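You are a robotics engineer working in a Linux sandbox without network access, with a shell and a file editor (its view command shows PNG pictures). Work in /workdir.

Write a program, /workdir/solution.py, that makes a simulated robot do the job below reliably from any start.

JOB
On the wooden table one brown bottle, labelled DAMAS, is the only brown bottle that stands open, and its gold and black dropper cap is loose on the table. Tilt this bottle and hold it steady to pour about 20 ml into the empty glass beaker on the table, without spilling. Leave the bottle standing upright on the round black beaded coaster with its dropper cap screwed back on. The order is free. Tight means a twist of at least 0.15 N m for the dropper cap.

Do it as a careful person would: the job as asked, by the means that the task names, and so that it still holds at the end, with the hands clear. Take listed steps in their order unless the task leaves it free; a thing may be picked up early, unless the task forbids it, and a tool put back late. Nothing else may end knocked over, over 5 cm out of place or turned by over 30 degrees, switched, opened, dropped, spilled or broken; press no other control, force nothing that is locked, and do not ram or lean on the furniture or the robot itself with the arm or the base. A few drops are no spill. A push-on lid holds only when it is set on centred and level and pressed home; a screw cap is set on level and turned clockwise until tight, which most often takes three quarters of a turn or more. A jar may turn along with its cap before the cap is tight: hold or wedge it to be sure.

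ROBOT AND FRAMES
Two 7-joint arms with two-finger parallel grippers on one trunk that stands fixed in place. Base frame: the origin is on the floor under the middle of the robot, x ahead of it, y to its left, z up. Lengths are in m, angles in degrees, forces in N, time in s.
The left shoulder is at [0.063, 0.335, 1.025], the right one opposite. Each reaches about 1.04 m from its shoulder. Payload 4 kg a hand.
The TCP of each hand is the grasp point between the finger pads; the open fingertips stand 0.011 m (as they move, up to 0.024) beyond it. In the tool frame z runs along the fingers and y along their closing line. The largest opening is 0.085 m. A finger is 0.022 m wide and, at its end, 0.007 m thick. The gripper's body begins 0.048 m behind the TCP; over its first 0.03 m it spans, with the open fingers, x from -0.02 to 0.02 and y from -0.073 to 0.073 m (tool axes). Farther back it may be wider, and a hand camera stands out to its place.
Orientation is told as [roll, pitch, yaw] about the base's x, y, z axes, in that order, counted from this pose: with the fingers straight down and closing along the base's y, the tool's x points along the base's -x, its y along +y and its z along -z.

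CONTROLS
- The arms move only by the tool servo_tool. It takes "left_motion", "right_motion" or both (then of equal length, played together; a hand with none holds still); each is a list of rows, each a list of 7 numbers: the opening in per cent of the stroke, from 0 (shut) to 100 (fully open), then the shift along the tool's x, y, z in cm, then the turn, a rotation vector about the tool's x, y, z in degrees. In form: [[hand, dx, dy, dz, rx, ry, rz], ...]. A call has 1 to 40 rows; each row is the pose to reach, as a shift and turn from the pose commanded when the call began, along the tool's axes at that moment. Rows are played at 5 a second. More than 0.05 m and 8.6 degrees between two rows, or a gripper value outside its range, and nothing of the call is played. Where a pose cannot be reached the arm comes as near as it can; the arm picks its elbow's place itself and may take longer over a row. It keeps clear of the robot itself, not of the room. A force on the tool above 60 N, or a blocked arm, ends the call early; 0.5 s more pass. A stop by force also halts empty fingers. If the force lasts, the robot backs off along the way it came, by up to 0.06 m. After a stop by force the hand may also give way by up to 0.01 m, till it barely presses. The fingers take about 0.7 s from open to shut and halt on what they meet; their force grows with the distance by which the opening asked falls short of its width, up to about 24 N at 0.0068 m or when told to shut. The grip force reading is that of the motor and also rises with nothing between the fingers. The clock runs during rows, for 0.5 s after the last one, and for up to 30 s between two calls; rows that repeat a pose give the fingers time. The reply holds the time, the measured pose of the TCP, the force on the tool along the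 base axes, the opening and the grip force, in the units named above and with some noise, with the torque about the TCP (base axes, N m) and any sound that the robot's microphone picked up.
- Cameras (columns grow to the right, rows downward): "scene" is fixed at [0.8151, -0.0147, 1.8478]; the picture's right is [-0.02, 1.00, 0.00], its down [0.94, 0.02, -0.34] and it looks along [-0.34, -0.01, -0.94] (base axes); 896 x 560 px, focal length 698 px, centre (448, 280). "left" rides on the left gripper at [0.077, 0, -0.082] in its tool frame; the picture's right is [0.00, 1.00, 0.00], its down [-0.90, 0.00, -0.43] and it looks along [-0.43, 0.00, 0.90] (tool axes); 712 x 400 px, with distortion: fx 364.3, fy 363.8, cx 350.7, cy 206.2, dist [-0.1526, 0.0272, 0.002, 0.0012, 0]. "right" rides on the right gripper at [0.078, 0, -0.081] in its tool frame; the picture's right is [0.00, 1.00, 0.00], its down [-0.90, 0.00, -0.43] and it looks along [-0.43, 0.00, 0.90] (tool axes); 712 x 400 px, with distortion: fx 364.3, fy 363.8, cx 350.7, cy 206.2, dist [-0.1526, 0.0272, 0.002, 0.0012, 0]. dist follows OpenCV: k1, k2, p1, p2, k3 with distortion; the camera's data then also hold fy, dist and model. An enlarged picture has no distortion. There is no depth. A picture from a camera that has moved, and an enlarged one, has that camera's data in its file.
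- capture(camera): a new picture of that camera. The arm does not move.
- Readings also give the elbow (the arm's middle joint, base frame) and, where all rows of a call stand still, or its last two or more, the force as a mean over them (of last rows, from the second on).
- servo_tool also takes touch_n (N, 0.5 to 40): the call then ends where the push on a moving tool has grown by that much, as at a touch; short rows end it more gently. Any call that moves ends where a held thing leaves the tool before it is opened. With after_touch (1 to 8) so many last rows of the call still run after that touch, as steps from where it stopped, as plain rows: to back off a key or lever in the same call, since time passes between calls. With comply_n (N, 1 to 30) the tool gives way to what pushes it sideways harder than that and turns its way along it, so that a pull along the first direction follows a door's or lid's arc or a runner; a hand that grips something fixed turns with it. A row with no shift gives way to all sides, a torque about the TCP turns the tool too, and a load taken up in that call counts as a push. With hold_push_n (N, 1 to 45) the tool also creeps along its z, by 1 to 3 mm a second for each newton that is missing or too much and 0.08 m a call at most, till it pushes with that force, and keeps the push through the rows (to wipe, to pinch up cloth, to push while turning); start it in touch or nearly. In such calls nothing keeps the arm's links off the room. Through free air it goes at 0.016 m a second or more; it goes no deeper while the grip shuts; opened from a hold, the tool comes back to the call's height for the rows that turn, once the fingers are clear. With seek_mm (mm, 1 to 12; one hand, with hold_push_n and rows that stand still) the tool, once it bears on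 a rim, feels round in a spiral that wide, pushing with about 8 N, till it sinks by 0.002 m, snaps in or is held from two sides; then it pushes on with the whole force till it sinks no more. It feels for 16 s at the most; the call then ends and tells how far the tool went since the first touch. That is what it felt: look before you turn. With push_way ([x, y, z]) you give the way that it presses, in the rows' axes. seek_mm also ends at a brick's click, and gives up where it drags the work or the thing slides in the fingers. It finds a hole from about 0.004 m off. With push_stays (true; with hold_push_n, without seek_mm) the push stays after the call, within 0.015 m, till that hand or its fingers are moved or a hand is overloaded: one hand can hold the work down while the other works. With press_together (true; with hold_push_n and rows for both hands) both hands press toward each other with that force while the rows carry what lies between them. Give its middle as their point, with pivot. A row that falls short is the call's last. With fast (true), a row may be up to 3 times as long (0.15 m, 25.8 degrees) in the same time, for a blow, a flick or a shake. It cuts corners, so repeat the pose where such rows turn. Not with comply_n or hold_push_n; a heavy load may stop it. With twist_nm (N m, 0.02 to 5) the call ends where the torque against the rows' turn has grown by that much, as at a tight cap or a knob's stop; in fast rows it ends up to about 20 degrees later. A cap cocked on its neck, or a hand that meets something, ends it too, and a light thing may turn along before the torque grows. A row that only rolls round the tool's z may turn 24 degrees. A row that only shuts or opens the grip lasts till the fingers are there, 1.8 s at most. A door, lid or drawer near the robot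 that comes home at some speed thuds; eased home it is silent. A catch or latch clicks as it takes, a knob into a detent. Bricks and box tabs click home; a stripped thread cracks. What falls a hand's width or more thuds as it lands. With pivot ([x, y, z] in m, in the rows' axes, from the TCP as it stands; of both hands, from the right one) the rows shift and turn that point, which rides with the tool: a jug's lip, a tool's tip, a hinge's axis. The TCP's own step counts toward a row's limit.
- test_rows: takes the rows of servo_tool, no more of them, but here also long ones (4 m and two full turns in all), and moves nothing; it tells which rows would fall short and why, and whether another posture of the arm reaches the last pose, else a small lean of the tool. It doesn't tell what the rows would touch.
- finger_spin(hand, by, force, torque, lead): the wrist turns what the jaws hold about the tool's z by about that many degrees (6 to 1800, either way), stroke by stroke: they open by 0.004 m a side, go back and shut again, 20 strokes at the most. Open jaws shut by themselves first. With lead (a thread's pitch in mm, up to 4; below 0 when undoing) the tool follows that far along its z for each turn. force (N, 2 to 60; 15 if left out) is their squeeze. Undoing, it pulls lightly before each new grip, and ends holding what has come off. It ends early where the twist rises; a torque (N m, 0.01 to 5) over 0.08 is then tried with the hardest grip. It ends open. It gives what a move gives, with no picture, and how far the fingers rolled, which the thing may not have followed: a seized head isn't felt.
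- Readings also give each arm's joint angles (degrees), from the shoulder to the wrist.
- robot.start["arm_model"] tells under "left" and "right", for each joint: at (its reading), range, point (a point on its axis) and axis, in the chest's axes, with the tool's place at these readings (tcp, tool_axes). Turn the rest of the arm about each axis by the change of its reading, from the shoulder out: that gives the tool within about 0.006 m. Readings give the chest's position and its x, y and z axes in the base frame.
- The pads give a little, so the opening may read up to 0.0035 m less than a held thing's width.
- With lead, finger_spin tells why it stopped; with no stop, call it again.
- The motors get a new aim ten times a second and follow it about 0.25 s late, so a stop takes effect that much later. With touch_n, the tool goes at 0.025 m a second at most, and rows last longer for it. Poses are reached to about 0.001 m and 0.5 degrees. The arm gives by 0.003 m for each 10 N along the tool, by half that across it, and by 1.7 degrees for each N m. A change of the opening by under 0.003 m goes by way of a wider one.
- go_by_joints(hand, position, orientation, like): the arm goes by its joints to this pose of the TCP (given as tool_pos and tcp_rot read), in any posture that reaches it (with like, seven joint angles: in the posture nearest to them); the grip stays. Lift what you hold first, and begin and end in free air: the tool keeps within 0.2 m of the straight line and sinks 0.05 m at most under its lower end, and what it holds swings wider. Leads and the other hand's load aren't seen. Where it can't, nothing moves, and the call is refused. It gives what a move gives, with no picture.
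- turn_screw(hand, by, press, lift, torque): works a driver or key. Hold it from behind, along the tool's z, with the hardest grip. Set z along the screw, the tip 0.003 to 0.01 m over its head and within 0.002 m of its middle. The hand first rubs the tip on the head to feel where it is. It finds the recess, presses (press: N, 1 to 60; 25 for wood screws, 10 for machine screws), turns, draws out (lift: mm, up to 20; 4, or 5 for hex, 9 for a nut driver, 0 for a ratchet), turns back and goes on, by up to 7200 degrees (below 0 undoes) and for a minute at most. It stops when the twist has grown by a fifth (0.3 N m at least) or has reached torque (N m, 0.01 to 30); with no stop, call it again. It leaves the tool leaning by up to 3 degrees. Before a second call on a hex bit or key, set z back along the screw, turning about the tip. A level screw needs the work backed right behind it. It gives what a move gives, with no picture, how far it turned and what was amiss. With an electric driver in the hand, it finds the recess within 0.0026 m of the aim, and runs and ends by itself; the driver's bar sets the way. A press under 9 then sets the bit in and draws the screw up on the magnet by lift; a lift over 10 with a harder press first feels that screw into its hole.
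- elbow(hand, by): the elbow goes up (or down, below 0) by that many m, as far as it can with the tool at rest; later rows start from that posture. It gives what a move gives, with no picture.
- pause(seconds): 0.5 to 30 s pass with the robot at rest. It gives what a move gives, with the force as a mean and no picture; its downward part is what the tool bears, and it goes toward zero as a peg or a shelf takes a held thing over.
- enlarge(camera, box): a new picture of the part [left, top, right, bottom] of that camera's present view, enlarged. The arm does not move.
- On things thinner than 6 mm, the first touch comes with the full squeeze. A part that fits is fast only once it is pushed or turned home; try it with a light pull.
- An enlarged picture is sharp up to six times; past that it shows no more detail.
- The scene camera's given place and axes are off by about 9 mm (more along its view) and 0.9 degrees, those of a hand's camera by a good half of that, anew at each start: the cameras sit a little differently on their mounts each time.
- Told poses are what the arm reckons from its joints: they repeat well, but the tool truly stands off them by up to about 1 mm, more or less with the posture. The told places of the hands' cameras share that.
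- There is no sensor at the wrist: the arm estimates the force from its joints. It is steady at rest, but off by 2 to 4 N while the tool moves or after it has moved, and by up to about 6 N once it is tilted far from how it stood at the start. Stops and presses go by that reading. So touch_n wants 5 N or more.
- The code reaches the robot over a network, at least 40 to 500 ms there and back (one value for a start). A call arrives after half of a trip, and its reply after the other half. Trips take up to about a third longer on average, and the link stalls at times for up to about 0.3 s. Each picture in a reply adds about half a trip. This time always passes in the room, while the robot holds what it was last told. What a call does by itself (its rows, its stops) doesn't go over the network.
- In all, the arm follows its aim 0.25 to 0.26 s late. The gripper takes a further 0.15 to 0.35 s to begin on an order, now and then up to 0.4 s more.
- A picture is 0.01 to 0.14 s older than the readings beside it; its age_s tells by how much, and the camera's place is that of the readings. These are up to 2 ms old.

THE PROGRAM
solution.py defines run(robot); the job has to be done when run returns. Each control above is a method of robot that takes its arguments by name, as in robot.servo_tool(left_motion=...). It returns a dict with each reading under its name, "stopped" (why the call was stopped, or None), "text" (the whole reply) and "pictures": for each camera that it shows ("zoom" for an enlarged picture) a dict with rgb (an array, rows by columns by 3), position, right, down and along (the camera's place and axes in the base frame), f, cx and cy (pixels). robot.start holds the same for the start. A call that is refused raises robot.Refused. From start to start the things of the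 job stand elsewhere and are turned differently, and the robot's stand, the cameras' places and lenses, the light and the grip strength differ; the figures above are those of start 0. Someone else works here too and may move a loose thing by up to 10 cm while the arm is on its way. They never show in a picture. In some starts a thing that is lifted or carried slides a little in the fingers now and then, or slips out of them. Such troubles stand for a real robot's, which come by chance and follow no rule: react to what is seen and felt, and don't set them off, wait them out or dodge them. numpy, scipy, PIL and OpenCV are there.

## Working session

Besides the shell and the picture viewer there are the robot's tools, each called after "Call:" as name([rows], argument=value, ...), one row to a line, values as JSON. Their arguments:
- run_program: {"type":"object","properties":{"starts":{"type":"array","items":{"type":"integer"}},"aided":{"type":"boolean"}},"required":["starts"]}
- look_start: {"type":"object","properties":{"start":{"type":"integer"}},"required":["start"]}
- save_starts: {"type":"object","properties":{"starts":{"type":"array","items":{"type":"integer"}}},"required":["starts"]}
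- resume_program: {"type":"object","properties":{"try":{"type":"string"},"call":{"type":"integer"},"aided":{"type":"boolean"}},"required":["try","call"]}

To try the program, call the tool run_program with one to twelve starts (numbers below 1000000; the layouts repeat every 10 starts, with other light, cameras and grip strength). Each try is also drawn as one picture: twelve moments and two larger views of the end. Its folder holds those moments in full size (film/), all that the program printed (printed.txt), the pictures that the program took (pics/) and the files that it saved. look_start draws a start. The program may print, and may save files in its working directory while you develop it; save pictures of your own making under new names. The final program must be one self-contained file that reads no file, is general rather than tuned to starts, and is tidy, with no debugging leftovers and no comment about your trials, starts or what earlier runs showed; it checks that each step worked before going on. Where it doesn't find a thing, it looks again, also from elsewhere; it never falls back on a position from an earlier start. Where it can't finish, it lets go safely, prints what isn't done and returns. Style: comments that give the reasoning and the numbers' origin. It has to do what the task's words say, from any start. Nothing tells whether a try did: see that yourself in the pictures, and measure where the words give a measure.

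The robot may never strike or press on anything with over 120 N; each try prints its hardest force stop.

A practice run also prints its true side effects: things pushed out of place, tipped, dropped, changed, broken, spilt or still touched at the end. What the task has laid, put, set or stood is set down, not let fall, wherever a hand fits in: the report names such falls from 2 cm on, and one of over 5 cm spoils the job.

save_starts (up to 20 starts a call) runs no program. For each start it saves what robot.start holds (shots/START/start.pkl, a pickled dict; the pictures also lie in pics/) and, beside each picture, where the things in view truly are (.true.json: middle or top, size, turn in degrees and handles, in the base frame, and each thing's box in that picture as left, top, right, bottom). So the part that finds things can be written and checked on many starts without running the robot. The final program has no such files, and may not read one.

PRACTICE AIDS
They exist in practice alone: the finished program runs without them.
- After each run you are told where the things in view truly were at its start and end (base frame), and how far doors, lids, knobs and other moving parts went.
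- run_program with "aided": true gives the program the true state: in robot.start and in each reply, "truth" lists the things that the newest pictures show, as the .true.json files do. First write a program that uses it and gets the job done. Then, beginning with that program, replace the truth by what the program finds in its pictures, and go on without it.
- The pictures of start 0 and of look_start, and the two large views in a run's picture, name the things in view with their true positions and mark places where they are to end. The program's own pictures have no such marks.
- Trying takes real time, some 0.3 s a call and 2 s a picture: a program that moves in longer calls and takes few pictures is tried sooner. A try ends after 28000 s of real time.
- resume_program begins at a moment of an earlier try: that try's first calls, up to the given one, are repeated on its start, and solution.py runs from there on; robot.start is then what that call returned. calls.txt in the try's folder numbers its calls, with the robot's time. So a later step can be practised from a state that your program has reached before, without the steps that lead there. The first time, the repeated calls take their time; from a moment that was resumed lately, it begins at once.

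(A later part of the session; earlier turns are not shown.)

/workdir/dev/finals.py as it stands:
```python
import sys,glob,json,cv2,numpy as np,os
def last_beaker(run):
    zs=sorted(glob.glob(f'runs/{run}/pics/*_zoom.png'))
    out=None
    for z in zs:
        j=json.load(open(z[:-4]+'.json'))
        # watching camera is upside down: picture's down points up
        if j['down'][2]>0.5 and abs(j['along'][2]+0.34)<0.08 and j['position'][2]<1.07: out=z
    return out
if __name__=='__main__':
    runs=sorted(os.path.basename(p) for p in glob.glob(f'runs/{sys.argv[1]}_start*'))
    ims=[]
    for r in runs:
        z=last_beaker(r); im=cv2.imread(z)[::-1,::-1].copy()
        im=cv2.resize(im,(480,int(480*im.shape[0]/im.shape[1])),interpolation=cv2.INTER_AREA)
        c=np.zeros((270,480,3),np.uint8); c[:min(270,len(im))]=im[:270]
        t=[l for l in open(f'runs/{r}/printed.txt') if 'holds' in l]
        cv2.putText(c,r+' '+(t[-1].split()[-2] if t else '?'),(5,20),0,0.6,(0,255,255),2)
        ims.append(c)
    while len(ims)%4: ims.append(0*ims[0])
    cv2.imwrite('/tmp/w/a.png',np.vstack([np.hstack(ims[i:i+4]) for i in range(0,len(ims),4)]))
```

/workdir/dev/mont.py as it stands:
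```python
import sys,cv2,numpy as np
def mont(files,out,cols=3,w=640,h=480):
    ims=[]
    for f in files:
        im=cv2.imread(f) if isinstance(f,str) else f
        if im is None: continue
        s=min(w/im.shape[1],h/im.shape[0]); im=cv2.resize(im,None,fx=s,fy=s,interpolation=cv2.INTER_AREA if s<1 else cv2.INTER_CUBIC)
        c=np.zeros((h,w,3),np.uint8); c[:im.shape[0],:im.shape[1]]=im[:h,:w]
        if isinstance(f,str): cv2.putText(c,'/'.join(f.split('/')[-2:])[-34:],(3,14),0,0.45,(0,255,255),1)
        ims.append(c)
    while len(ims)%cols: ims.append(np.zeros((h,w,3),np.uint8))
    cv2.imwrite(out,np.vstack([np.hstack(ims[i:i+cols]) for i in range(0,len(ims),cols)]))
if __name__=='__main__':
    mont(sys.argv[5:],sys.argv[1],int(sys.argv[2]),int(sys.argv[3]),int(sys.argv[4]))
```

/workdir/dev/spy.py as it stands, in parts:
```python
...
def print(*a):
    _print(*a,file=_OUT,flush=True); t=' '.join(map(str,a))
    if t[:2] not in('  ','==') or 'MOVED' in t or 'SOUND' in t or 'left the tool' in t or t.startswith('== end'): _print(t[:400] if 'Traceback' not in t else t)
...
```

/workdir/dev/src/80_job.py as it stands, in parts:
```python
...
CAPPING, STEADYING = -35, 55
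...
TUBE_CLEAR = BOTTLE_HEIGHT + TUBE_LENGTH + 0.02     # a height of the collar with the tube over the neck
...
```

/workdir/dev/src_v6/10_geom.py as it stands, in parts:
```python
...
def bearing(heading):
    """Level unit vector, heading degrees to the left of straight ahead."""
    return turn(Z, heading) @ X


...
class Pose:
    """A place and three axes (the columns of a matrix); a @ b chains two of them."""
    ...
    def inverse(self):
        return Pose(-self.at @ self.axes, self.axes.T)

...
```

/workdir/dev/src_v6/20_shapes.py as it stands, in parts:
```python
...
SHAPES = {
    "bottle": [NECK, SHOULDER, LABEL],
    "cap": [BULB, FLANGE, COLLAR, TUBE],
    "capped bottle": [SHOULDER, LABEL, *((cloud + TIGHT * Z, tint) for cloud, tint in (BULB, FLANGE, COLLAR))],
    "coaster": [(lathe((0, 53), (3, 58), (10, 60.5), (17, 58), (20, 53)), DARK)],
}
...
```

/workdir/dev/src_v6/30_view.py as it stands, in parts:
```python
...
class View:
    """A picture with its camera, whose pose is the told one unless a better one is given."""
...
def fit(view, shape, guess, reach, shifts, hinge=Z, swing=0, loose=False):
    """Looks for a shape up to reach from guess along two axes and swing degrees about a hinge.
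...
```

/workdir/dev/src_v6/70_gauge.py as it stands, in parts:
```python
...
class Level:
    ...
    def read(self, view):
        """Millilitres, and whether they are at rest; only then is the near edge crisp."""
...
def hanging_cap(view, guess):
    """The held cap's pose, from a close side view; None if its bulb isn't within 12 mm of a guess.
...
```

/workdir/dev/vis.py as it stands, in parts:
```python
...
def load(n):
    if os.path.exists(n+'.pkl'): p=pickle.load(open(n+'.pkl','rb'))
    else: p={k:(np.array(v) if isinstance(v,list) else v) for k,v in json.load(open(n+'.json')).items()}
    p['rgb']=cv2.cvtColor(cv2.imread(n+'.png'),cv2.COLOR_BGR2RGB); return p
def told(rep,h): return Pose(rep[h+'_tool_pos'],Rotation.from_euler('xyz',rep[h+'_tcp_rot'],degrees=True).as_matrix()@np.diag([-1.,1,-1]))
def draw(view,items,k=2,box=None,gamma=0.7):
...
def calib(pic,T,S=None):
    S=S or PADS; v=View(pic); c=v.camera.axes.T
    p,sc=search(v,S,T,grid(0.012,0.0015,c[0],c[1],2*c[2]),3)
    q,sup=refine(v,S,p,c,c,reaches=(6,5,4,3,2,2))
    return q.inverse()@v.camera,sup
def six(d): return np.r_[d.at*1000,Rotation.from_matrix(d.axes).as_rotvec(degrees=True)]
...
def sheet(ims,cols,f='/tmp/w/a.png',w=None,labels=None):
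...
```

```bash
cd /workdir && cat dev/src/00_head* dev/src/10_geom* dev/src/60_bench* dev/src/90_run*; cat dev/vis.py dev/build.py
```

```text
"""Pours 20 ml from the open dropper bottle into the beaker, caps it and stands it on the coaster.

The scene camera gives rough places. The hands' cameras then match the outlines of the things from
close by, read the level in the beaker and watch for things that slide in the fingers or get moved.
Lengths are in m and angles in degrees unless a comment says otherwise.
"""

import cv2
import numpy as np
from scipy.spatial.transform import Rotation

X, Y, Z = np.eye(3)


# ---------------------------------------------------------------- geometry

def turn(axis, degrees):
    """Matrix of a turn about a unit axis."""
    return Rotation.from_rotvec(np.radians(degrees) * np.asarray(axis, float)).as_matrix()


def bearing(heading):
    """Level unit vector, heading degrees to the left of straight ahead."""
    return turn(Z, heading) @ X


def heading_of(vector):
    return np.degrees(np.arctan2(vector[1], vector[0]))


def attitude(heading, pitch, roll=0.0):
    """Tool axes with the fingers along heading and pitch degrees below level.

    Roll 0 has the hand's camera on top and roll +-180 underneath.
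    """
    level = np.column_stack([Z, -Y, X])
    return turn(Z, heading) @ turn(Y, pitch) @ level @ turn(Z, roll)


def angle_between(a, b):
    return np.degrees(np.arccos(np.clip(a @ b / np.linalg.norm(a) / np.linalg.norm(b), -1, 1)))


def apart(a, b):
    """Distance as seen from above."""
    return float(np.hypot(a[0] - b[0], a[1] - b[1]))


class Pose:
    """A place and three axes (the columns of a matrix); a @ b chains two of them."""

    def __init__(self, at=(0, 0, 0), axes=None):
        self.at = np.array(at, float)
        self.axes = np.eye(3) if axes is None else axes

    def __matmul__(self, other):
        return Pose(self.carry(other.at), self.axes @ other.axes)

    def __add__(self, shift):
        return Pose(self.at + shift, self.axes)

    def carry(self, points):
        return np.asarray(points, float) @ self.axes.T + self.at

    def inverse(self):
        return Pose(-self.at @ self.axes, self.axes.T)

    def backed(self, distance):
        """Drawn back along its own z."""
        return self + -distance * self.axes[:, 2]

    def turned(self, rotation, pivot):
        return Pose(pivot + rotation @ (self.at - pivot), rotation @ self.axes)

    def toward(self, other, part):
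        swing = Rotation.from_matrix(other.axes @ self.axes.T).as_rotvec()
        return Pose(self.at + part * (other.at - self.at),
                    Rotation.from_rotvec(part * swing).as_matrix() @ self.axes)

    def degrees_to(self, other):
        return np.degrees(Rotation.from_matrix(other.axes @ self.axes.T).magnitude())


# ---------------------------------------------------------------- the table

TRIES = 4
# The least match in a plan that counts as found.
LEAST_MATCH = {"bottle": 0.55, "capped bottle": 0.5, "beaker": 0.3, "coaster": 0.6, "cap": 0.45}

# Two postures of the left arm: its hand's axes and the joint angles from which the moves that
# follow stay inside the joints' ranges. The camera is on top in the first, underneath in the second.
LOOKOUT = (attitude(-25, 48), [-65, 45, -134, 88, 58, 85, -28])
WATCH = (attitude(-55, 45, 180), [7, -8, 13, 89, -20, 63, -124])


def points_of(name, pose):
    return pose.carry(np.vstack([cloud for cloud, _ in SHAPES[name]]))


def best_fit(fits, least):
    """Of fits from ever wider searches the nearest, unless a wider one is clearly better.

    None if less than the share least of its outline lies on edges.
    """
    best, share = None, -1
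    for pose, support in fits:
        if support.mean() > share + 0.05:
            best, share = pose, support.mean()
    return best if share > least else None


class Bench:
    """The two hands, what is known of the table, and the ways to look and move over it."""

    def __init__(self, robot):
        self.robot = robot
        readings = dict(robot.start)
        self.left, self.right = Hand(robot, "left", readings), Hand(robot, "right", readings)
        self.table = 0.94           # a first guess; the first close look at the bottle measures it
        self.scene_error = None     # what that same look adds to the scene camera's places
        self.things = {}

    def hand_points(self):
        return np.vstack([hand.pose.carry(hand.bulk()) for hand in (self.left, self.right)])

    def raise_left(self, posture, y=0.28):
        """Takes the left hand high before the table, where its arm is free to change its posture."""
        left, (axes, joints) = self.left, posture
        goal = Pose([0.50, y, self.table + 0.32], axes)
        self.travel(left, goal @ Pose(axes=turn(Z, -left.twist_to(axes))))
        left.change_posture(goal, joints)

    def look_down(self, y=0.28):
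        """A plan of the table from the left hand's camera."""
        self.raise_left(LOOKOUT, y)
        return Overhead(self.left.view(), self.table)

    def note(self, plan, names, error=0.0):
        """Takes the places of these things from a plan; returns those that it doesn't show."""
        missing = []
        for name in names:
            pose, match = plan.find(name, self.hand_points(), self.things.get(name))
            if match > LEAST_MATCH[name]:
                self.things[name] = pose + error
            else:
                missing.append(name)
        return missing

    def scene_plan(self):
        return Overhead(View(self.robot.capture(camera="scene")["pictures"]["scene"]), self.table)

    def align_scene(self, name, pose):
        """Measures the table's height and the scene camera's error on a thing seen from close by.

        That takes a new scene picture, since the thing may have been moved after the last one.
        """
        rise, self.table = pose.at[2] - self.table, pose.at[2]
        self.glance(name)
        self.scene_error = (pose.at - self.things[name].at) * [1, 1, 0]
        self.things = {other: place + self.scene_error + rise * Z for other, place in self.things.items()}

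    def glance(self, *names):
        """Takes the places of these things from the scene camera; returns those that it doesn't show."""
        return self.note(self.scene_plan(), names, 0.0 if self.scene_error is None else self.scene_error)

    def survey(self, *names):
        """Finds things from above: with the scene camera, and else with the left hand's."""
        names = self.glance(*names)
        for y in (0.12, 0.28):
            if names and not self.left.holds:
                names = self.note(self.look_down(y), names)
        if names:
            raise Unfinished(f"can't find the {' and the '.join(names)}")

    def sight(self, hand, name, sharp=False):
        """Measures a thing on the table with a hand's camera; false if it isn't seen.

        With sharp, an enlarged picture settles the last millimetre.
        """
        view, shape, lying = hand.view(), SHAPES[name], name == "cap"
        least = 0.25 if name == "coaster" else 0.32     # its beads leave the outline ragged
        # First within the scene camera's error, then as far as someone may have moved it.
        pose = best_fit([fit(view, shape, self.things[name], reach, (X, Y), Z, swing * lying)
                         for reach, swing in ((0.01, 16), (0.035, 16), (0.12, 32))], least)
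        if pose is None:
            return False
        if sharp:
            view = hand.close_up(view, points_of(name, pose))
            pose, _ = refine(view, shape, pose, (X, Y), [Z] if lying else [])
        if self.scene_error is None:
            pose, _ = refine(view, shape, pose, (X, Y, Z), reaches=(6, 5, 4, 3, 2, 2))
            self.align_scene(name, pose)
        self.things[name] = pose
        return True

    def check_load(self):
        """Measures with the right camera how the bottle sits in that hand; false if it isn't seen."""
        right = self.right
        view, tool = right.view(), right.pose
        expected = tool @ right.load
        # Between two flat pads it can only slide along them, by 50 mm at most before it is out.
        pose = best_fit([fit(view, SHAPES[right.holds], expected, reach, tool.axes.T[[0, 2]], loose=True)
                         for reach in (0.003, 0.02, 0.05)], 0.25)
        # A change within the fit's own scatter of 3 mm would only make the hand twitch.
        if pose is not None and np.linalg.norm(pose.at - expected.at) > 0.003:
            right.load = tool.inverse() @ pose
        return pose is not None

    def inspect(self, allowed=0.02):
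        """Follows a small slide of the bottle, and raises Slipped for one that spoils the grip."""
        right = self.right
        right.feel()
        if not self.check_load() or np.linalg.norm(right.load.at - right.first_load.at) > allowed:
            raise Slipped(right)

    def clearance(self, hand, poses, spare=(), emptied=False):
        """The least gap between a hand with its load and the table or the things on it."""
        bulk = hand.bulk(emptied)
        points = np.vstack([pose.carry(bulk) for pose in poses])
        gap = points[:, 2].min() - self.table
        for name, pose in self.things.items():
            if name in (*spare, self.left.holds, self.right.holds):
                continue
            radius, top = POSTS[name]
            for along in (0.015, -0.015, -0.05, -0.085) if name == "cap" else (0,):
                side = np.linalg.norm(points[:, :2] - pose.carry(along * Z)[:2], axis=1) - radius
                gap = min(gap, np.maximum(side, points[:, 2] - pose.at[2] - top).min())
        return gap

    def travel(self, hand, goal, pace=BRISK):
        """Goes to a pose on the lowest way that keeps 20 mm from everything, or as much as its ends do."""
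        start = hand.pose
        need = min(0.02, self.clearance(hand, [start, goal]) - 0.002)
        for top in min(start.at[2], goal.at[2]) + np.arange(0, 0.25, 0.025):
            stops = [pose + max(top - pose.at[2], 0) * Z for pose in (start, goal)]
            if self.clearance(hand, route(start, [*stops, goal], CAREFUL)) > need:
                break
        # A load needs more room below, since it may slide down on the way.
        hand.go(*(stop + (0.015 if hand.holds else 0) * Z for stop in stops), goal, pace=pace)

    def choose(self, hand, ways, spare=()):
        """Of several ways (lists of poses), best liked first, the first with room and reach enough."""
        def merit(way):
            return min(self.clearance(hand, way, spare), *(hand.slack(pose) for pose in way), 0.018)

        return max(ways, key=lambda way: round(merit(way), 3))

    def close_in(self, hand, name, plan, sharp=False, pace=BRISK):
        """Takes a hand toward a thing and looks at it on the way, since it may be moved meanwhile.

        plan() gives the poses to look from and, last, the goal. Returns the goal as the last look
        has placed it.
        """
        for _ in range(TRIES):
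            *stations, goal = [self.things[name].inverse() @ pose for pose in plan()]
            for station in stations:
                expected = self.things[name]
                self.travel(hand, expected @ station, pace)
                if not self.sight(hand, name, sharp and station is stations[-1]):
                    hand.go(hand.pose.backed(0.05) + 0.05 * Z)
                    self.survey(name)
                    break
                if apart(expected.at, self.things[name].at) > (0.01 if station is stations[-1] else 0.04):
                    break
            else:
                return self.things[name] @ goal
        raise Unfinished(f"can't get a steady look at the {name}")


def run(robot):
    job = Job(robot)
    steps = [("finding the things", job.prepare), ("pouring", job.pour),
             ("standing the bottle down", job.park_bottle), ("setting the cap on", job.fit_cap),
             ("screwing it tight", job.screw_cap), ("standing the bottle on the coaster", job.shelve_bottle)]
    while steps:
        try:
            job.persist(steps[0][1])
        except Exception as error:      # whatever went wrong, nothing may be left hanging in a hand
            print(f"Not done: {', '.join(name for name, _ in steps)}. The reason: {error}.")
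            job.let_go()
            return
        del steps[0]
    print("Done: the bottle stands capped on the coaster.")
import os,pickle,json,sys,glob,time
sys.path.insert(0,'/workdir/dev')
from mont import mont
for _f in sorted(glob.glob('/workdir/dev/src/[0-8]*.py')): exec(compile(open(_f).read(),_f,'exec'))
np.set_printoptions(precision=4,suppress=True,linewidth=190)
def load(n):
    if os.path.exists(n+'.pkl'): p=pickle.load(open(n+'.pkl','rb'))
    else: p={k:(np.array(v) if isinstance(v,list) else v) for k,v in json.load(open(n+'.json')).items()}
    p['rgb']=cv2.cvtColor(cv2.imread(n+'.png'),cv2.COLOR_BGR2RGB); return p
def told(rep,h): return Pose(rep[h+'_tool_pos'],Rotation.from_euler('xyz',rep[h+'_tcp_rot'],degrees=True).as_matrix()@np.diag([-1.,1,-1]))
def draw(view,items,k=2,box=None,gamma=0.7):
    im=cv2.resize((255*(view.rgb/255)**gamma).astype(np.uint8)[...,::-1].copy(),None,fx=k,fy=k,interpolation=cv2.INTER_CUBIC)
    allu=[]
    for shape,pose,col in items:
        e=Outline(view,shape,pose); u=view.pixels(pose.carry(e.points)); allu.append(u)
        for a in u*k-.5:
            if np.abs(a).max()<1e4: cv2.circle(im,(int(a[0]*8),int(a[1]*8)),6,col,-1,cv2.LINE_AA,3)
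    if box is not None:
        u=np.vstack(allu); lo=np.clip(u.min(0)-box,0,view.size-2); hi=np.clip(u.max(0)+box,lo+2,view.size)
        im=im[int(lo[1]*k):int(hi[1]*k),int(lo[0]*k):int(hi[0]*k)]
    return im
def calib(pic,T,S=None):
    S=S or PADS; v=View(pic); c=v.camera.axes.T
    p,sc=search(v,S,T,grid(0.012,0.0015,c[0],c[1],2*c[2]),3)
    q,sup=refine(v,S,p,c,c,reaches=(6,5,4,3,2,2))
    return q.inverse()@v.camera,sup
def six(d): return np.r_[d.at*1000,Rotation.from_matrix(d.axes).as_rotvec(degrees=True)]
NAMES={'capped bottle':'dropper bottle','bottle':'dropper bottle','beaker':'glass beaker','coaster':'beaded black coaster','cap':'dropper cap'}
def true_pose(name,t):
    c=np.array(t['centre'],float)
    if name=='cap': 
        a=bearing(t['yaw']+90); return Pose(c-0.0368*a,turn(Z,t['yaw']+270)@turn(Y,90))
    return Pose([c[0],c[1],t['foot_top_z'][0]])
def layout(i):
    T={}
    for j in (i%10,i%10+10):
        d=json.load(open(f'/workdir/shots/{j}/pics/000_scene.true.json')); d=d['things'] if isinstance(d,dict) else d
        T.update({t['name']:t for t in d})
    return {n:true_pose(n,T[m]) for n,m in NAMES.items() if n[:4]!='capp'}

def P_(p): return None if p is None else Pose(p[0],np.array(p[1]))
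class Run:
    def __init__(s,name):
        s.dir=f'/workdir/runs/{name}/'; s.log=pickle.load(open(s.dir+'log.pkl','rb')); s.calls={e['n']:e for e in s.log if e['name'][0]!='@'}
        s.events=[e for e in s.log if e['name'][0]=='@']; st=[e.get('state') or e.get('after') for e in s.events if e.get('state') or e.get('after')][-1]
        s.mount={h:P_(st['hands'][h]['mount']) for h in('left','right')}; s.table=st['table']; s.first=min(s.calls)
        for h in('left','right'):
            if np.linalg.norm(s.mount[h].at)<0.05:
                p=s.calls[0]['rep']['pictures'][h]; s.mount[h]=s.tool(0,h).inverse()@Pose(p['position'],np.column_stack([p[k] for k in('right','down','along')]))@s.mount[h]
    def pic(s,n):
        e=s.calls[n]; (c,p),=e['rep']['pictures'].items(); ns=[k for k,x in s.calls.items() if x['name'] in('capture','enlarge')]; fs=sorted(glob.glob(s.dir+'pics/*.png'),key=lambda f:int(os.path.basename(f).split('_')[0])); f=fs[len(fs)-len(ns)+ns.index(n)]; assert f.endswith(c+'.png'),(f,c)
        return {**p,'rgb':cv2.cvtColor(cv2.imread(f),cv2.COLOR_BGR2RGB)}
    def view(s,n):
        h=s.calls[n]['args']['camera']; return View(s.pic(n),None if h=='scene' else s.tool(n,h)@s.mount[h])
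    def tool(s,n,h):
        while h+'_tool_pos' not in s.calls[n]['rep']: n-=1
        return told(s.calls[n]['rep'],h)
    def truth(s,n,name):
        while n>=s.first:
            for t in s.calls[n]['rep'].get('truth') or []:
                if t['name']==NAMES[name]: return t
            n-=1
def sheet(ims,cols,f='/tmp/w/a.png',w=None,labels=None):
    w=w or 1900//cols; h=max(int(i.shape[0]*w/i.shape[1]) for i in ims); h=min(h,int(w*1.3)); out=[]
    for k,i in enumerate(ims):
        q=min(w/i.shape[1],h/i.shape[0]); r=cv2.resize(i,None,fx=q,fy=q,interpolation=cv2.INTER_AREA)[:h,:w]; c=np.zeros((h,w,3),np.uint8); c[:r.shape[0],:r.shape[1]]=r
        if labels: cv2.putText(c,str(labels[k]),(4,16),0,0.55,(0,255,255),2)
        out.append(c)
    while len(out)%cols: out.append(0*out[0])
    cv2.imwrite(f,np.vstack([np.hstack(out[i:i+cols]) for i in range(0,len(out),cols)]))

def plot(x,*ys,w=620,h=230,title='',xt=1.0):
    im=np.full((h,w,3),255,np.uint8); x=np.asarray(x); lo=min(np.min(y) for y in ys); hi=max(np.max(y) for y in ys)+1e-9
    fx=lambda a:(a-x.min())/(x.max()-x.min())*(w-1)
    for t in np.arange(np.ceil(x.min()/xt)*xt,x.max(),xt):
        cv2.line(im,(int(fx(t)),0),(int(fx(t)),h),(220,220,220)); cv2.putText(im,f'{t:g}',(int(fx(t)),h-3),0,0.35,(0,0,0))
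    for y,c in zip(ys,[(200,0,0),(0,0,200),(0,150,0),(0,150,200),(150,0,150),(0,0,0)]*3):
        cv2.polylines(im,[np.int32(np.c_[fx(x),(h-15)-(np.asarray(y)-lo)/(hi-lo)*(h-30)]*8)],False,c,1,cv2.LINE_AA,3)
    cv2.putText(im,f'{title} [{lo:.3g},{hi:.3g}]',(4,12),0,0.45,(0,0,0)); return im
import glob,sys,pickle,re
a=dict(x.split('=') if '=' in x else (x,'1') for x in sys.argv[1:])
src=''.join(open(f).read() for f in sorted(glob.glob('/workdir/dev/src/*.py')))
if 'final' not in a:
    res=None
    if 'resume' in a:
        run,step=a['resume'].split(':'); log=pickle.load(open(f'/workdir/runs/{run}/log.pkl','rb'))
        e=[x for x in log if x['name']=='@step' and x['step']==step][int(a.get('k',0))]; res=dict(n=e['n'],step=step,state=e['state']); print('resume at call',e['n'])
    steps=['prepare','pour','park_bottle','fit_cap','screw_cap','shelve_bottle']
    src+=f"\n_ASSIST={'assist' in a}\n_SKIP={a.get('skip','').split(',')}\n_STOP={a.get('stop')!r}\n_STEPS={steps}\n_RESUME={res!r}\n".replace('np.float64','float')+open('/workdir/dev/spy.py').read()
    if 'extra' in a: src+=open(a['extra']).read()
open('/workdir/solution.py','w').write(src); compile(src,'s','exec'); print(len(src.split('\n')),'lines')
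```

```bash
cd /workdir && python3 dev/finals.py 029; ls runs; sed -n 150,290p runs/029_start205635/calls.txt | cut -c1-160; ls runs/029_start205635/pics | tail -70
```

```text
002_start0
003_start0
004_start0
005_start0
006_start0
007_start0
008_start0
009_start0
010_start0
011_start1
011_start5
012_start10
012_start11
012_start12
012_start13
012_start14
012_start15
013_start10
013_start14
013_start15
013_start16
013_start17
013_start18
013_start19
013_start23
014_start20
014_start21
014_start22
014_start24
014_start25
014_start26
014_start27
014_start28
014_start29
014_start31
014_start32
014_start33
015_start24
015_start28
015_start34
015_start35
015_start36
015_start37
015_start38
015_start39
015_start40
015_start41
015_start42
015_start43
016_start44
016_start45
016_start46
016_start47
016_start48
016_start49
016_start50
016_start51
016_start52
016_start53
016_start54
016_start55
017_start60
017_start61
017_start62
017_start63
017_start64
017_start65
017_start66
017_start67
017_start68
017_start69
018_start60
018_start65
018_start69
018_start70
018_start71
018_start72
018_start73
018_start74
018_start75
018_start77
018_start78
018_start79
019_start80
019_start81
019_start82
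019_start83
019_start84
019_start85
019_start86
019_start87
019_start88
019_start89
020_start36
020_start60
020_start65
020_start88
020_start90
020_start91
020_start92
020_start93
020_start94
020_start95
020_start97
020_start99
021_start100
021_start101
021_start102
021_start103
021_start104
021_start105
021_start106
021_start107
021_start108
021_start109
022_start157908
022_start265883
022_start27771
022_start3456
022_start399996
022_start48210
022_start501234
022_start640219
022_start730451
022_start88765
022_start912347
022_start9172
023_start912347
024_start912347
025_start912347
026_start912347
027_start912347
028_start120968
028_start15622
028_start248816
028_start333093
028_start436928
028_start590175
028_start67284
028_start7057
028_start71530
028_start804411
028_start851239
028_start912347
029_start19391
029_start205635
029_start371257
029_start40513
029_start460111
029_start53979
029_start562040
029_start683724
029_start778802
029_start826468
029_start94146
029_start999005
030_start205635
150 211.8 s servo_tool
151 212.1 s capture
152 213.5 s enlarge
153 215.6 s servo_tool
154 217.5 s servo_tool
155 219.3 s servo_tool
156 222.5 s servo_tool
157 224.1 s go_by_joints
158 225.4 s servo_tool
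159 227.8 s servo_tool
160 230.2 s servo_tool
161 232.4 s servo_tool
162 235.2 s servo_tool
163 235.3 s capture
164 235.4 s enlarge
165 237.5 s servo_tool
166 238.3 s servo_tool
167 240.5 s servo_tool
168 240.6 s capture
169 242.4 s servo_tool
170 242.5 s capture
171 245.1 s servo_tool
172 247.4 s servo_tool
173 247.5 s capture
174 247.8 s capture
175 248.1 s enlarge
176 250.4 s servo_tool
177 252.1 s servo_tool
178 253.2 s pause
179 255.2 s servo_tool
180 257.1 s servo_tool
181 258.9 s servo_tool
182 260.3 s servo_tool
183 262.8 s servo_tool
184 262.8 s capture
185 263.0 s enlarge
186 265.1 s servo_tool
187 265.9 s servo_tool
188 268.1 s servo_tool
189 268.2 s capture
190 269.9 s servo_tool
191 270.0 s capture
192 272.7 s servo_tool
193 274.8 s servo_tool
194 274.9 s capture
195 275.2 s capture
196 275.5 s enlarge
197 277.7 s servo_tool
198 279.5 s servo_tool
199 280.6 s pause
200 282.6 s servo_tool
201 284.0 s servo_tool
202 285.8 s servo_tool
203 287.2 s servo_tool
204 289.6 s servo_tool
205 289.7 s capture
206 289.8 s enlarge
207 291.9 s servo_tool
208 292.7 s servo_tool
209 294.9 s servo_tool
210 295.0 s capture
211 296.8 s servo_tool
212 296.9 s capture
213 299.5 s servo_tool
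214 301.6 s servo_tool
215 301.7 s capture
216 302.0 s capture
217 302.2 s enlarge
218 304.5 s servo_tool
219 306.2 s servo_tool
220 307.3 s pause
221 309.3 s servo_tool
222 310.7 s servo_tool
223 312.5 s servo_tool
224 313.9 s servo_tool
225 316.3 s servo_tool
226 316.4 s capture
227 316.5 s enlarge
228 318.6 s servo_tool
229 319.4 s servo_tool
230 321.6 s servo_tool
231 321.7 s capture
232 323.5 s servo_tool
233 323.6 s capture
234 326.2 s servo_tool
235 328.5 s servo_tool
236 328.6 s capture
237 329.0 s capture
238 329.2 s enlarge
239 331.5 s servo_tool
240 333.2 s servo_tool
241 334.3 s pause
242 336.3 s servo_tool
243 338.2 s servo_tool
244 340.0 s servo_tool
245 341.4 s servo_tool
246 343.0 s servo_tool
247 345.2 s servo_tool
248 347.3 s servo_tool
249 351.4 s servo_tool
250 352.8 s servo_tool
251 354.5 s servo_tool
252 355.6 s pause
253 357.0 s servo_tool
159_right.json
159_right.png
161_right.json
161_right.png
163_right.json
163_right.png
170_right.json
170_right.png
176_left.json
176_left.png
178_left.json
178_left.png
179_zoom.json
179_zoom.png
192_right.json
192_right.png
193_zoom.json
193_zoom.png
197_right.json
197_right.png
200_right.json
200_right.png
203_right.json
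203_right.png
204_left.json
204_left.png
205_zoom.json
205_zoom.png
215_right.json
215_right.png
216_zoom.json
216_zoom.png
220_right.json
220_right.png
223_right.json
223_right.png
226_right.json
226_right.png
227_left.json
227_left.png
228_zoom.json
228_zoom.png
238_right.json
238_right.png
239_zoom.json
239_zoom.png
243_right.json
243_right.png
245_right.json
245_right.png
249_right.json
249_right.png
250_left.json
250_left.png
251_zoom.json
251_zoom.png
260_right.json
260_right.png
261_zoom.json
261_zoom.png
266_right.json
266_right.png
268_right.json
268_right.png
271_right.json
271_right.png
272_left.json
272_left.png
273_zoom.json
273_zoom.png
```

View /tmp/w/a.png

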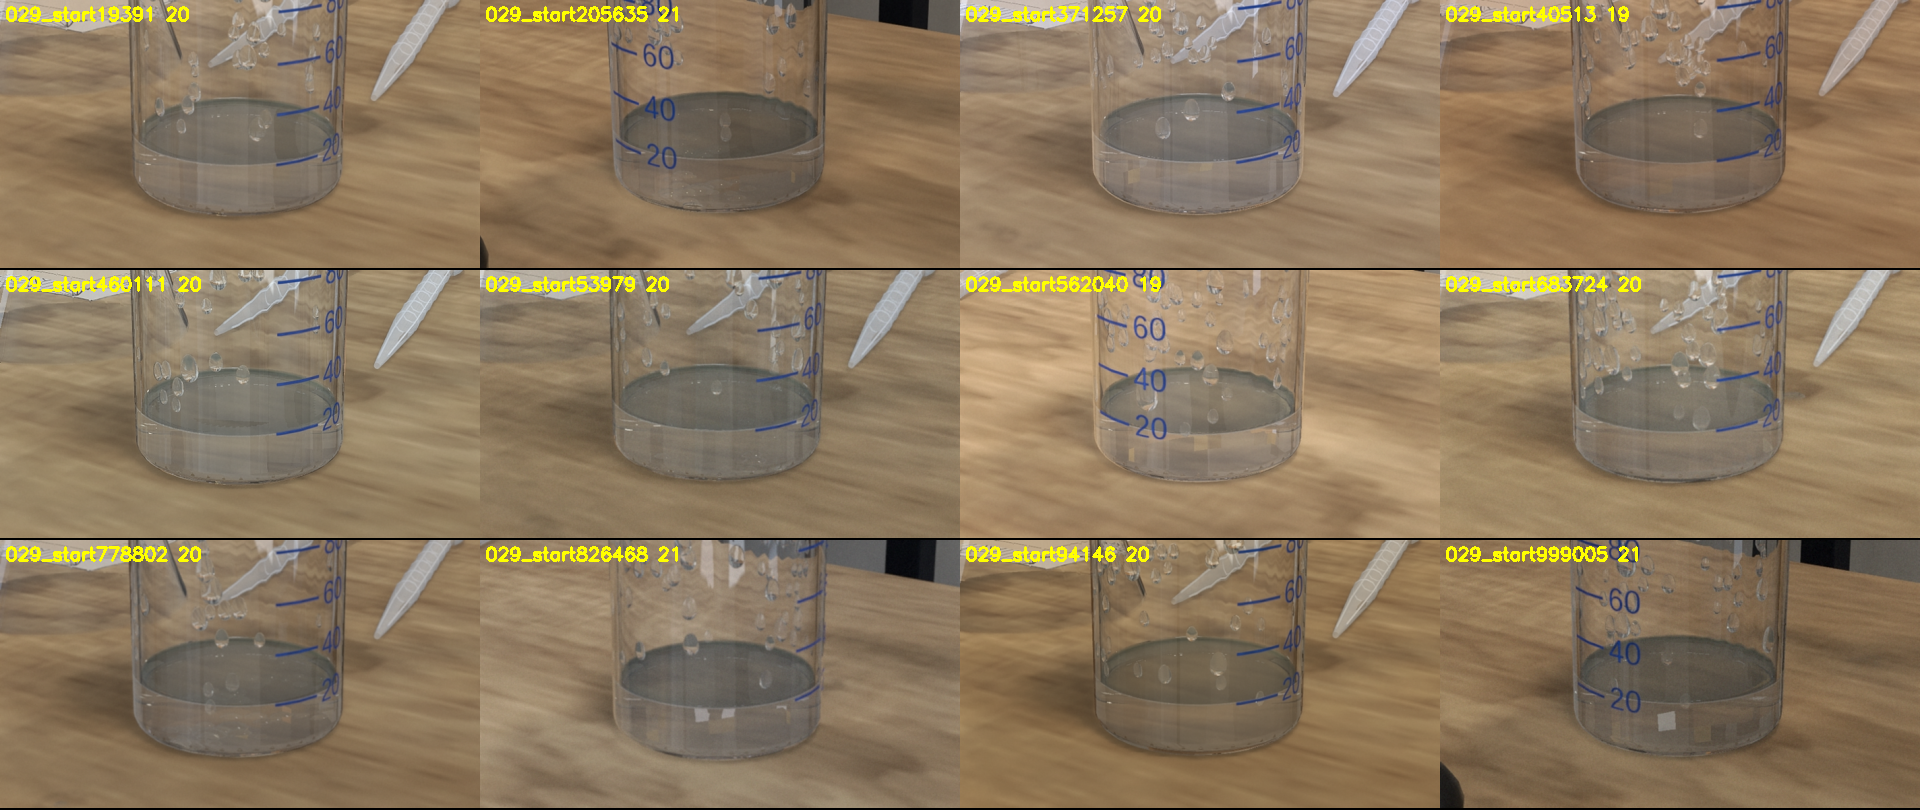

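```bash
cd /workdir && cat runs/029_start205635/pics/193_zoom.json; echo; cat runs/029_start205635/pics/192_right.json; echo; ls runs/030_start205635 runs/030_start205635/pics; cat runs/030_start205635/printed.txt | head -40; ls shots/205635 shots/205635/pics; ls runs/029_start205635/pics | head -12
```

```text
{"position": [0.4922, 0.0899, 1.3181], "right": [0.8144, -0.5804, -0.001], "down": [-0.3572, -0.4998, -0.7891], "along": [0.4575, 0.6429, -0.6144], "f": 630.1, "cx": 360.0, "cy": 240.4, "age_s": 0.095}
{"position": [0.4923, 0.0897, 1.3181], "right": [0.8144, -0.5803, -0.001], "down": [-0.3571, -0.4997, -0.7892], "along": [0.4575, 0.643, -0.6143], "f": 364.3, "cx": 350.7, "cy": 206.2, "fy": 363.8, "dist": [-0.1526, 0.0272, 0.002, 0.0012, 0], "model": "radial", "age_s": 0.112}
runs/030_start205635:
calls.txt
film
film.png
pics
printed.txt
solution.py

runs/030_start205635/pics:
209_right.json
209_right.png
210_left.json
210_left.png
left_tool_pos: [0.5964, 0.2553, 1.181]
left_tcp_rot: [0.2, -50.6, -34.9]
left_wrist_force: [-0.3, -1.5, 1.1]
left_width: 0.0279
right_tool_pos: [0.5983, 0.2478, 1.0032]
right_tcp_rot: [1.3, 84.1, -124.1]
right_wrist_force: [-0.5, -0.6, 2.9]
right_width: 0.0441
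chest position: [-0.0001, -0.0001, 1.0248]
stopped in row 6 (left hand): the force on the tool changed by as much as was asked; the commanded pose now lies on the row's line, as far along as the tool got
stopped in row 6 (left hand): the force on the tool changed by as much as was asked; the commanded pose now lies on the row's line, as far along as the tool got
{'name': 'dropper bottle', 'centre': [0.601, 0.251, 1.003], 'size': [0.048, 0.048, 0.127], 'yaw': 33.0, 'tilt': 0, 'foot_top_z': [0.94, 1.067]}
{'name': 'dropper cap', 'centre': [0.606, 0.248, 1.132], 'size': [0.029, 0.029, 0.131], 'yaw': 38.0, 'tilt': 0, 'foot_top_z': [1.067, 1.198]}
shots/205635:
pics
start.pkl

shots/205635/pics:
000_left.json
000_left.png
000_left.true.json
000_right.json
000_right.png
000_right.true.json
000_scene.json
000_scene.png
000_scene.true.json
000_left.json
000_left.png
000_right.json
000_right.png
000_scene.json
000_scene.png
001_scene.json
001_scene.png
015_right.json
015_right.png
016_scene.json
016_scene.png
```

```bash
cd /workdir && mkdir -p /tmp/w && cat > dev/t205.py <<'E'
exec(open('/workdir/dev/vis.py').read())
S=pickle.load(open('shots/205635/start.pkl','rb'))
D='runs/029_start205635/pics/'
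M={};TM={}
for h in('left','right'):
    p=load(D+f'000_{h}'); T=told(S,h); M[h],sup=calib(p,T); TM[h]=T.inverse()@View(p).camera
    print(h,'mount err',six(TM[h].inverse()@M[h]),sup)
def V(n,h):
    p=load(D+n); v=View(p); T=v.camera@TM[h].inverse(); return View(p,T@M[h]),T
B=Pose([0.601,0.251,0.94])
ims=[]
for n in('179_zoom','205_zoom','228_zoom'):
    v,T=V(n,'left'); q,s=fit(v,SHAPES['bottle'],B,0.01,(X,Y)); print(n,q.at,s,T.at); ims.append(draw(v,[(SHAPES['bottle'],q,(0,255,0))],k=1))
for n in('193_zoom','216_zoom','239_zoom'):
    v,T=V(n,'right'); g=Pose(B.at+(TUBE_CLEAR+0.02)*Z)
    c=hanging_cap(v,g); print(n,(c.at-g.at)@bearing(CAPPING),c.at,c.axes[:,2]); ims.append(draw(v,[(SHAPES['cap'],c,(0,255,0))],k=2,box=30))
for n in('192_right','197_right','200_right','203_right'):
    v,T=V(n,'right'); q,s=fit(v,SHAPES['bottle'],B,0.01,(X,Y)); print(n,q.at,s,T.at)
sheet(ims,3)
E
python3 dev/t205.py
```

```text
left mount err [ 2.0528 -0.2914  3.4861  0.008  -0.3247  0.4988] [1.     0.7789 0.9072 0.7512]
right mount err [-6.165   1.7959 -4.6428  0.0243 -0.258   0.3886] [0.8596 0.6909 0.9575 0.6276]
179_zoom [0.5893 0.2393 0.94  ] [0. 0. 0.] [0.6018 0.0589 1.0019]
205_zoom [0.6052 0.2488 0.94  ] [0.4983 0.32   0.4353] [0.518  0.3087 1.2004]
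228_zoom [0.6058 0.2489 0.94  ] [0.4337 0.3454 0.4577] [0.5195 0.3078 1.2001]
193_zoom -0.004973375573932674 [0.597  0.2539 1.2049] [ 0.0028 -0.002   1.    ]
216_zoom -0.003762044393637148 [0.5979 0.2532 1.2067] [-0.0256  0.0182  0.9995]
239_zoom -0.002841683625901999 [0.5987 0.2526 1.2068] [-0.0342  0.0242  0.9991]
192_right [0.5971 0.2512 0.94  ] [0.4642 0.7885 0.6778] [0.5278 0.1413 1.2246]
197_right [0.5967 0.2501 0.94  ] [0.75   0.6945 0.5932] [0.523  0.1439 1.0352]
200_right [0.5971 0.2505 0.94  ] [0.5455 0.6673 0.5212] [0.5588 0.1966 1.008 ]
203_right [0.5982 0.2509 0.94  ] [0.3333 0.6745 0.4218] [0.5965 0.2487 1.0021]
```

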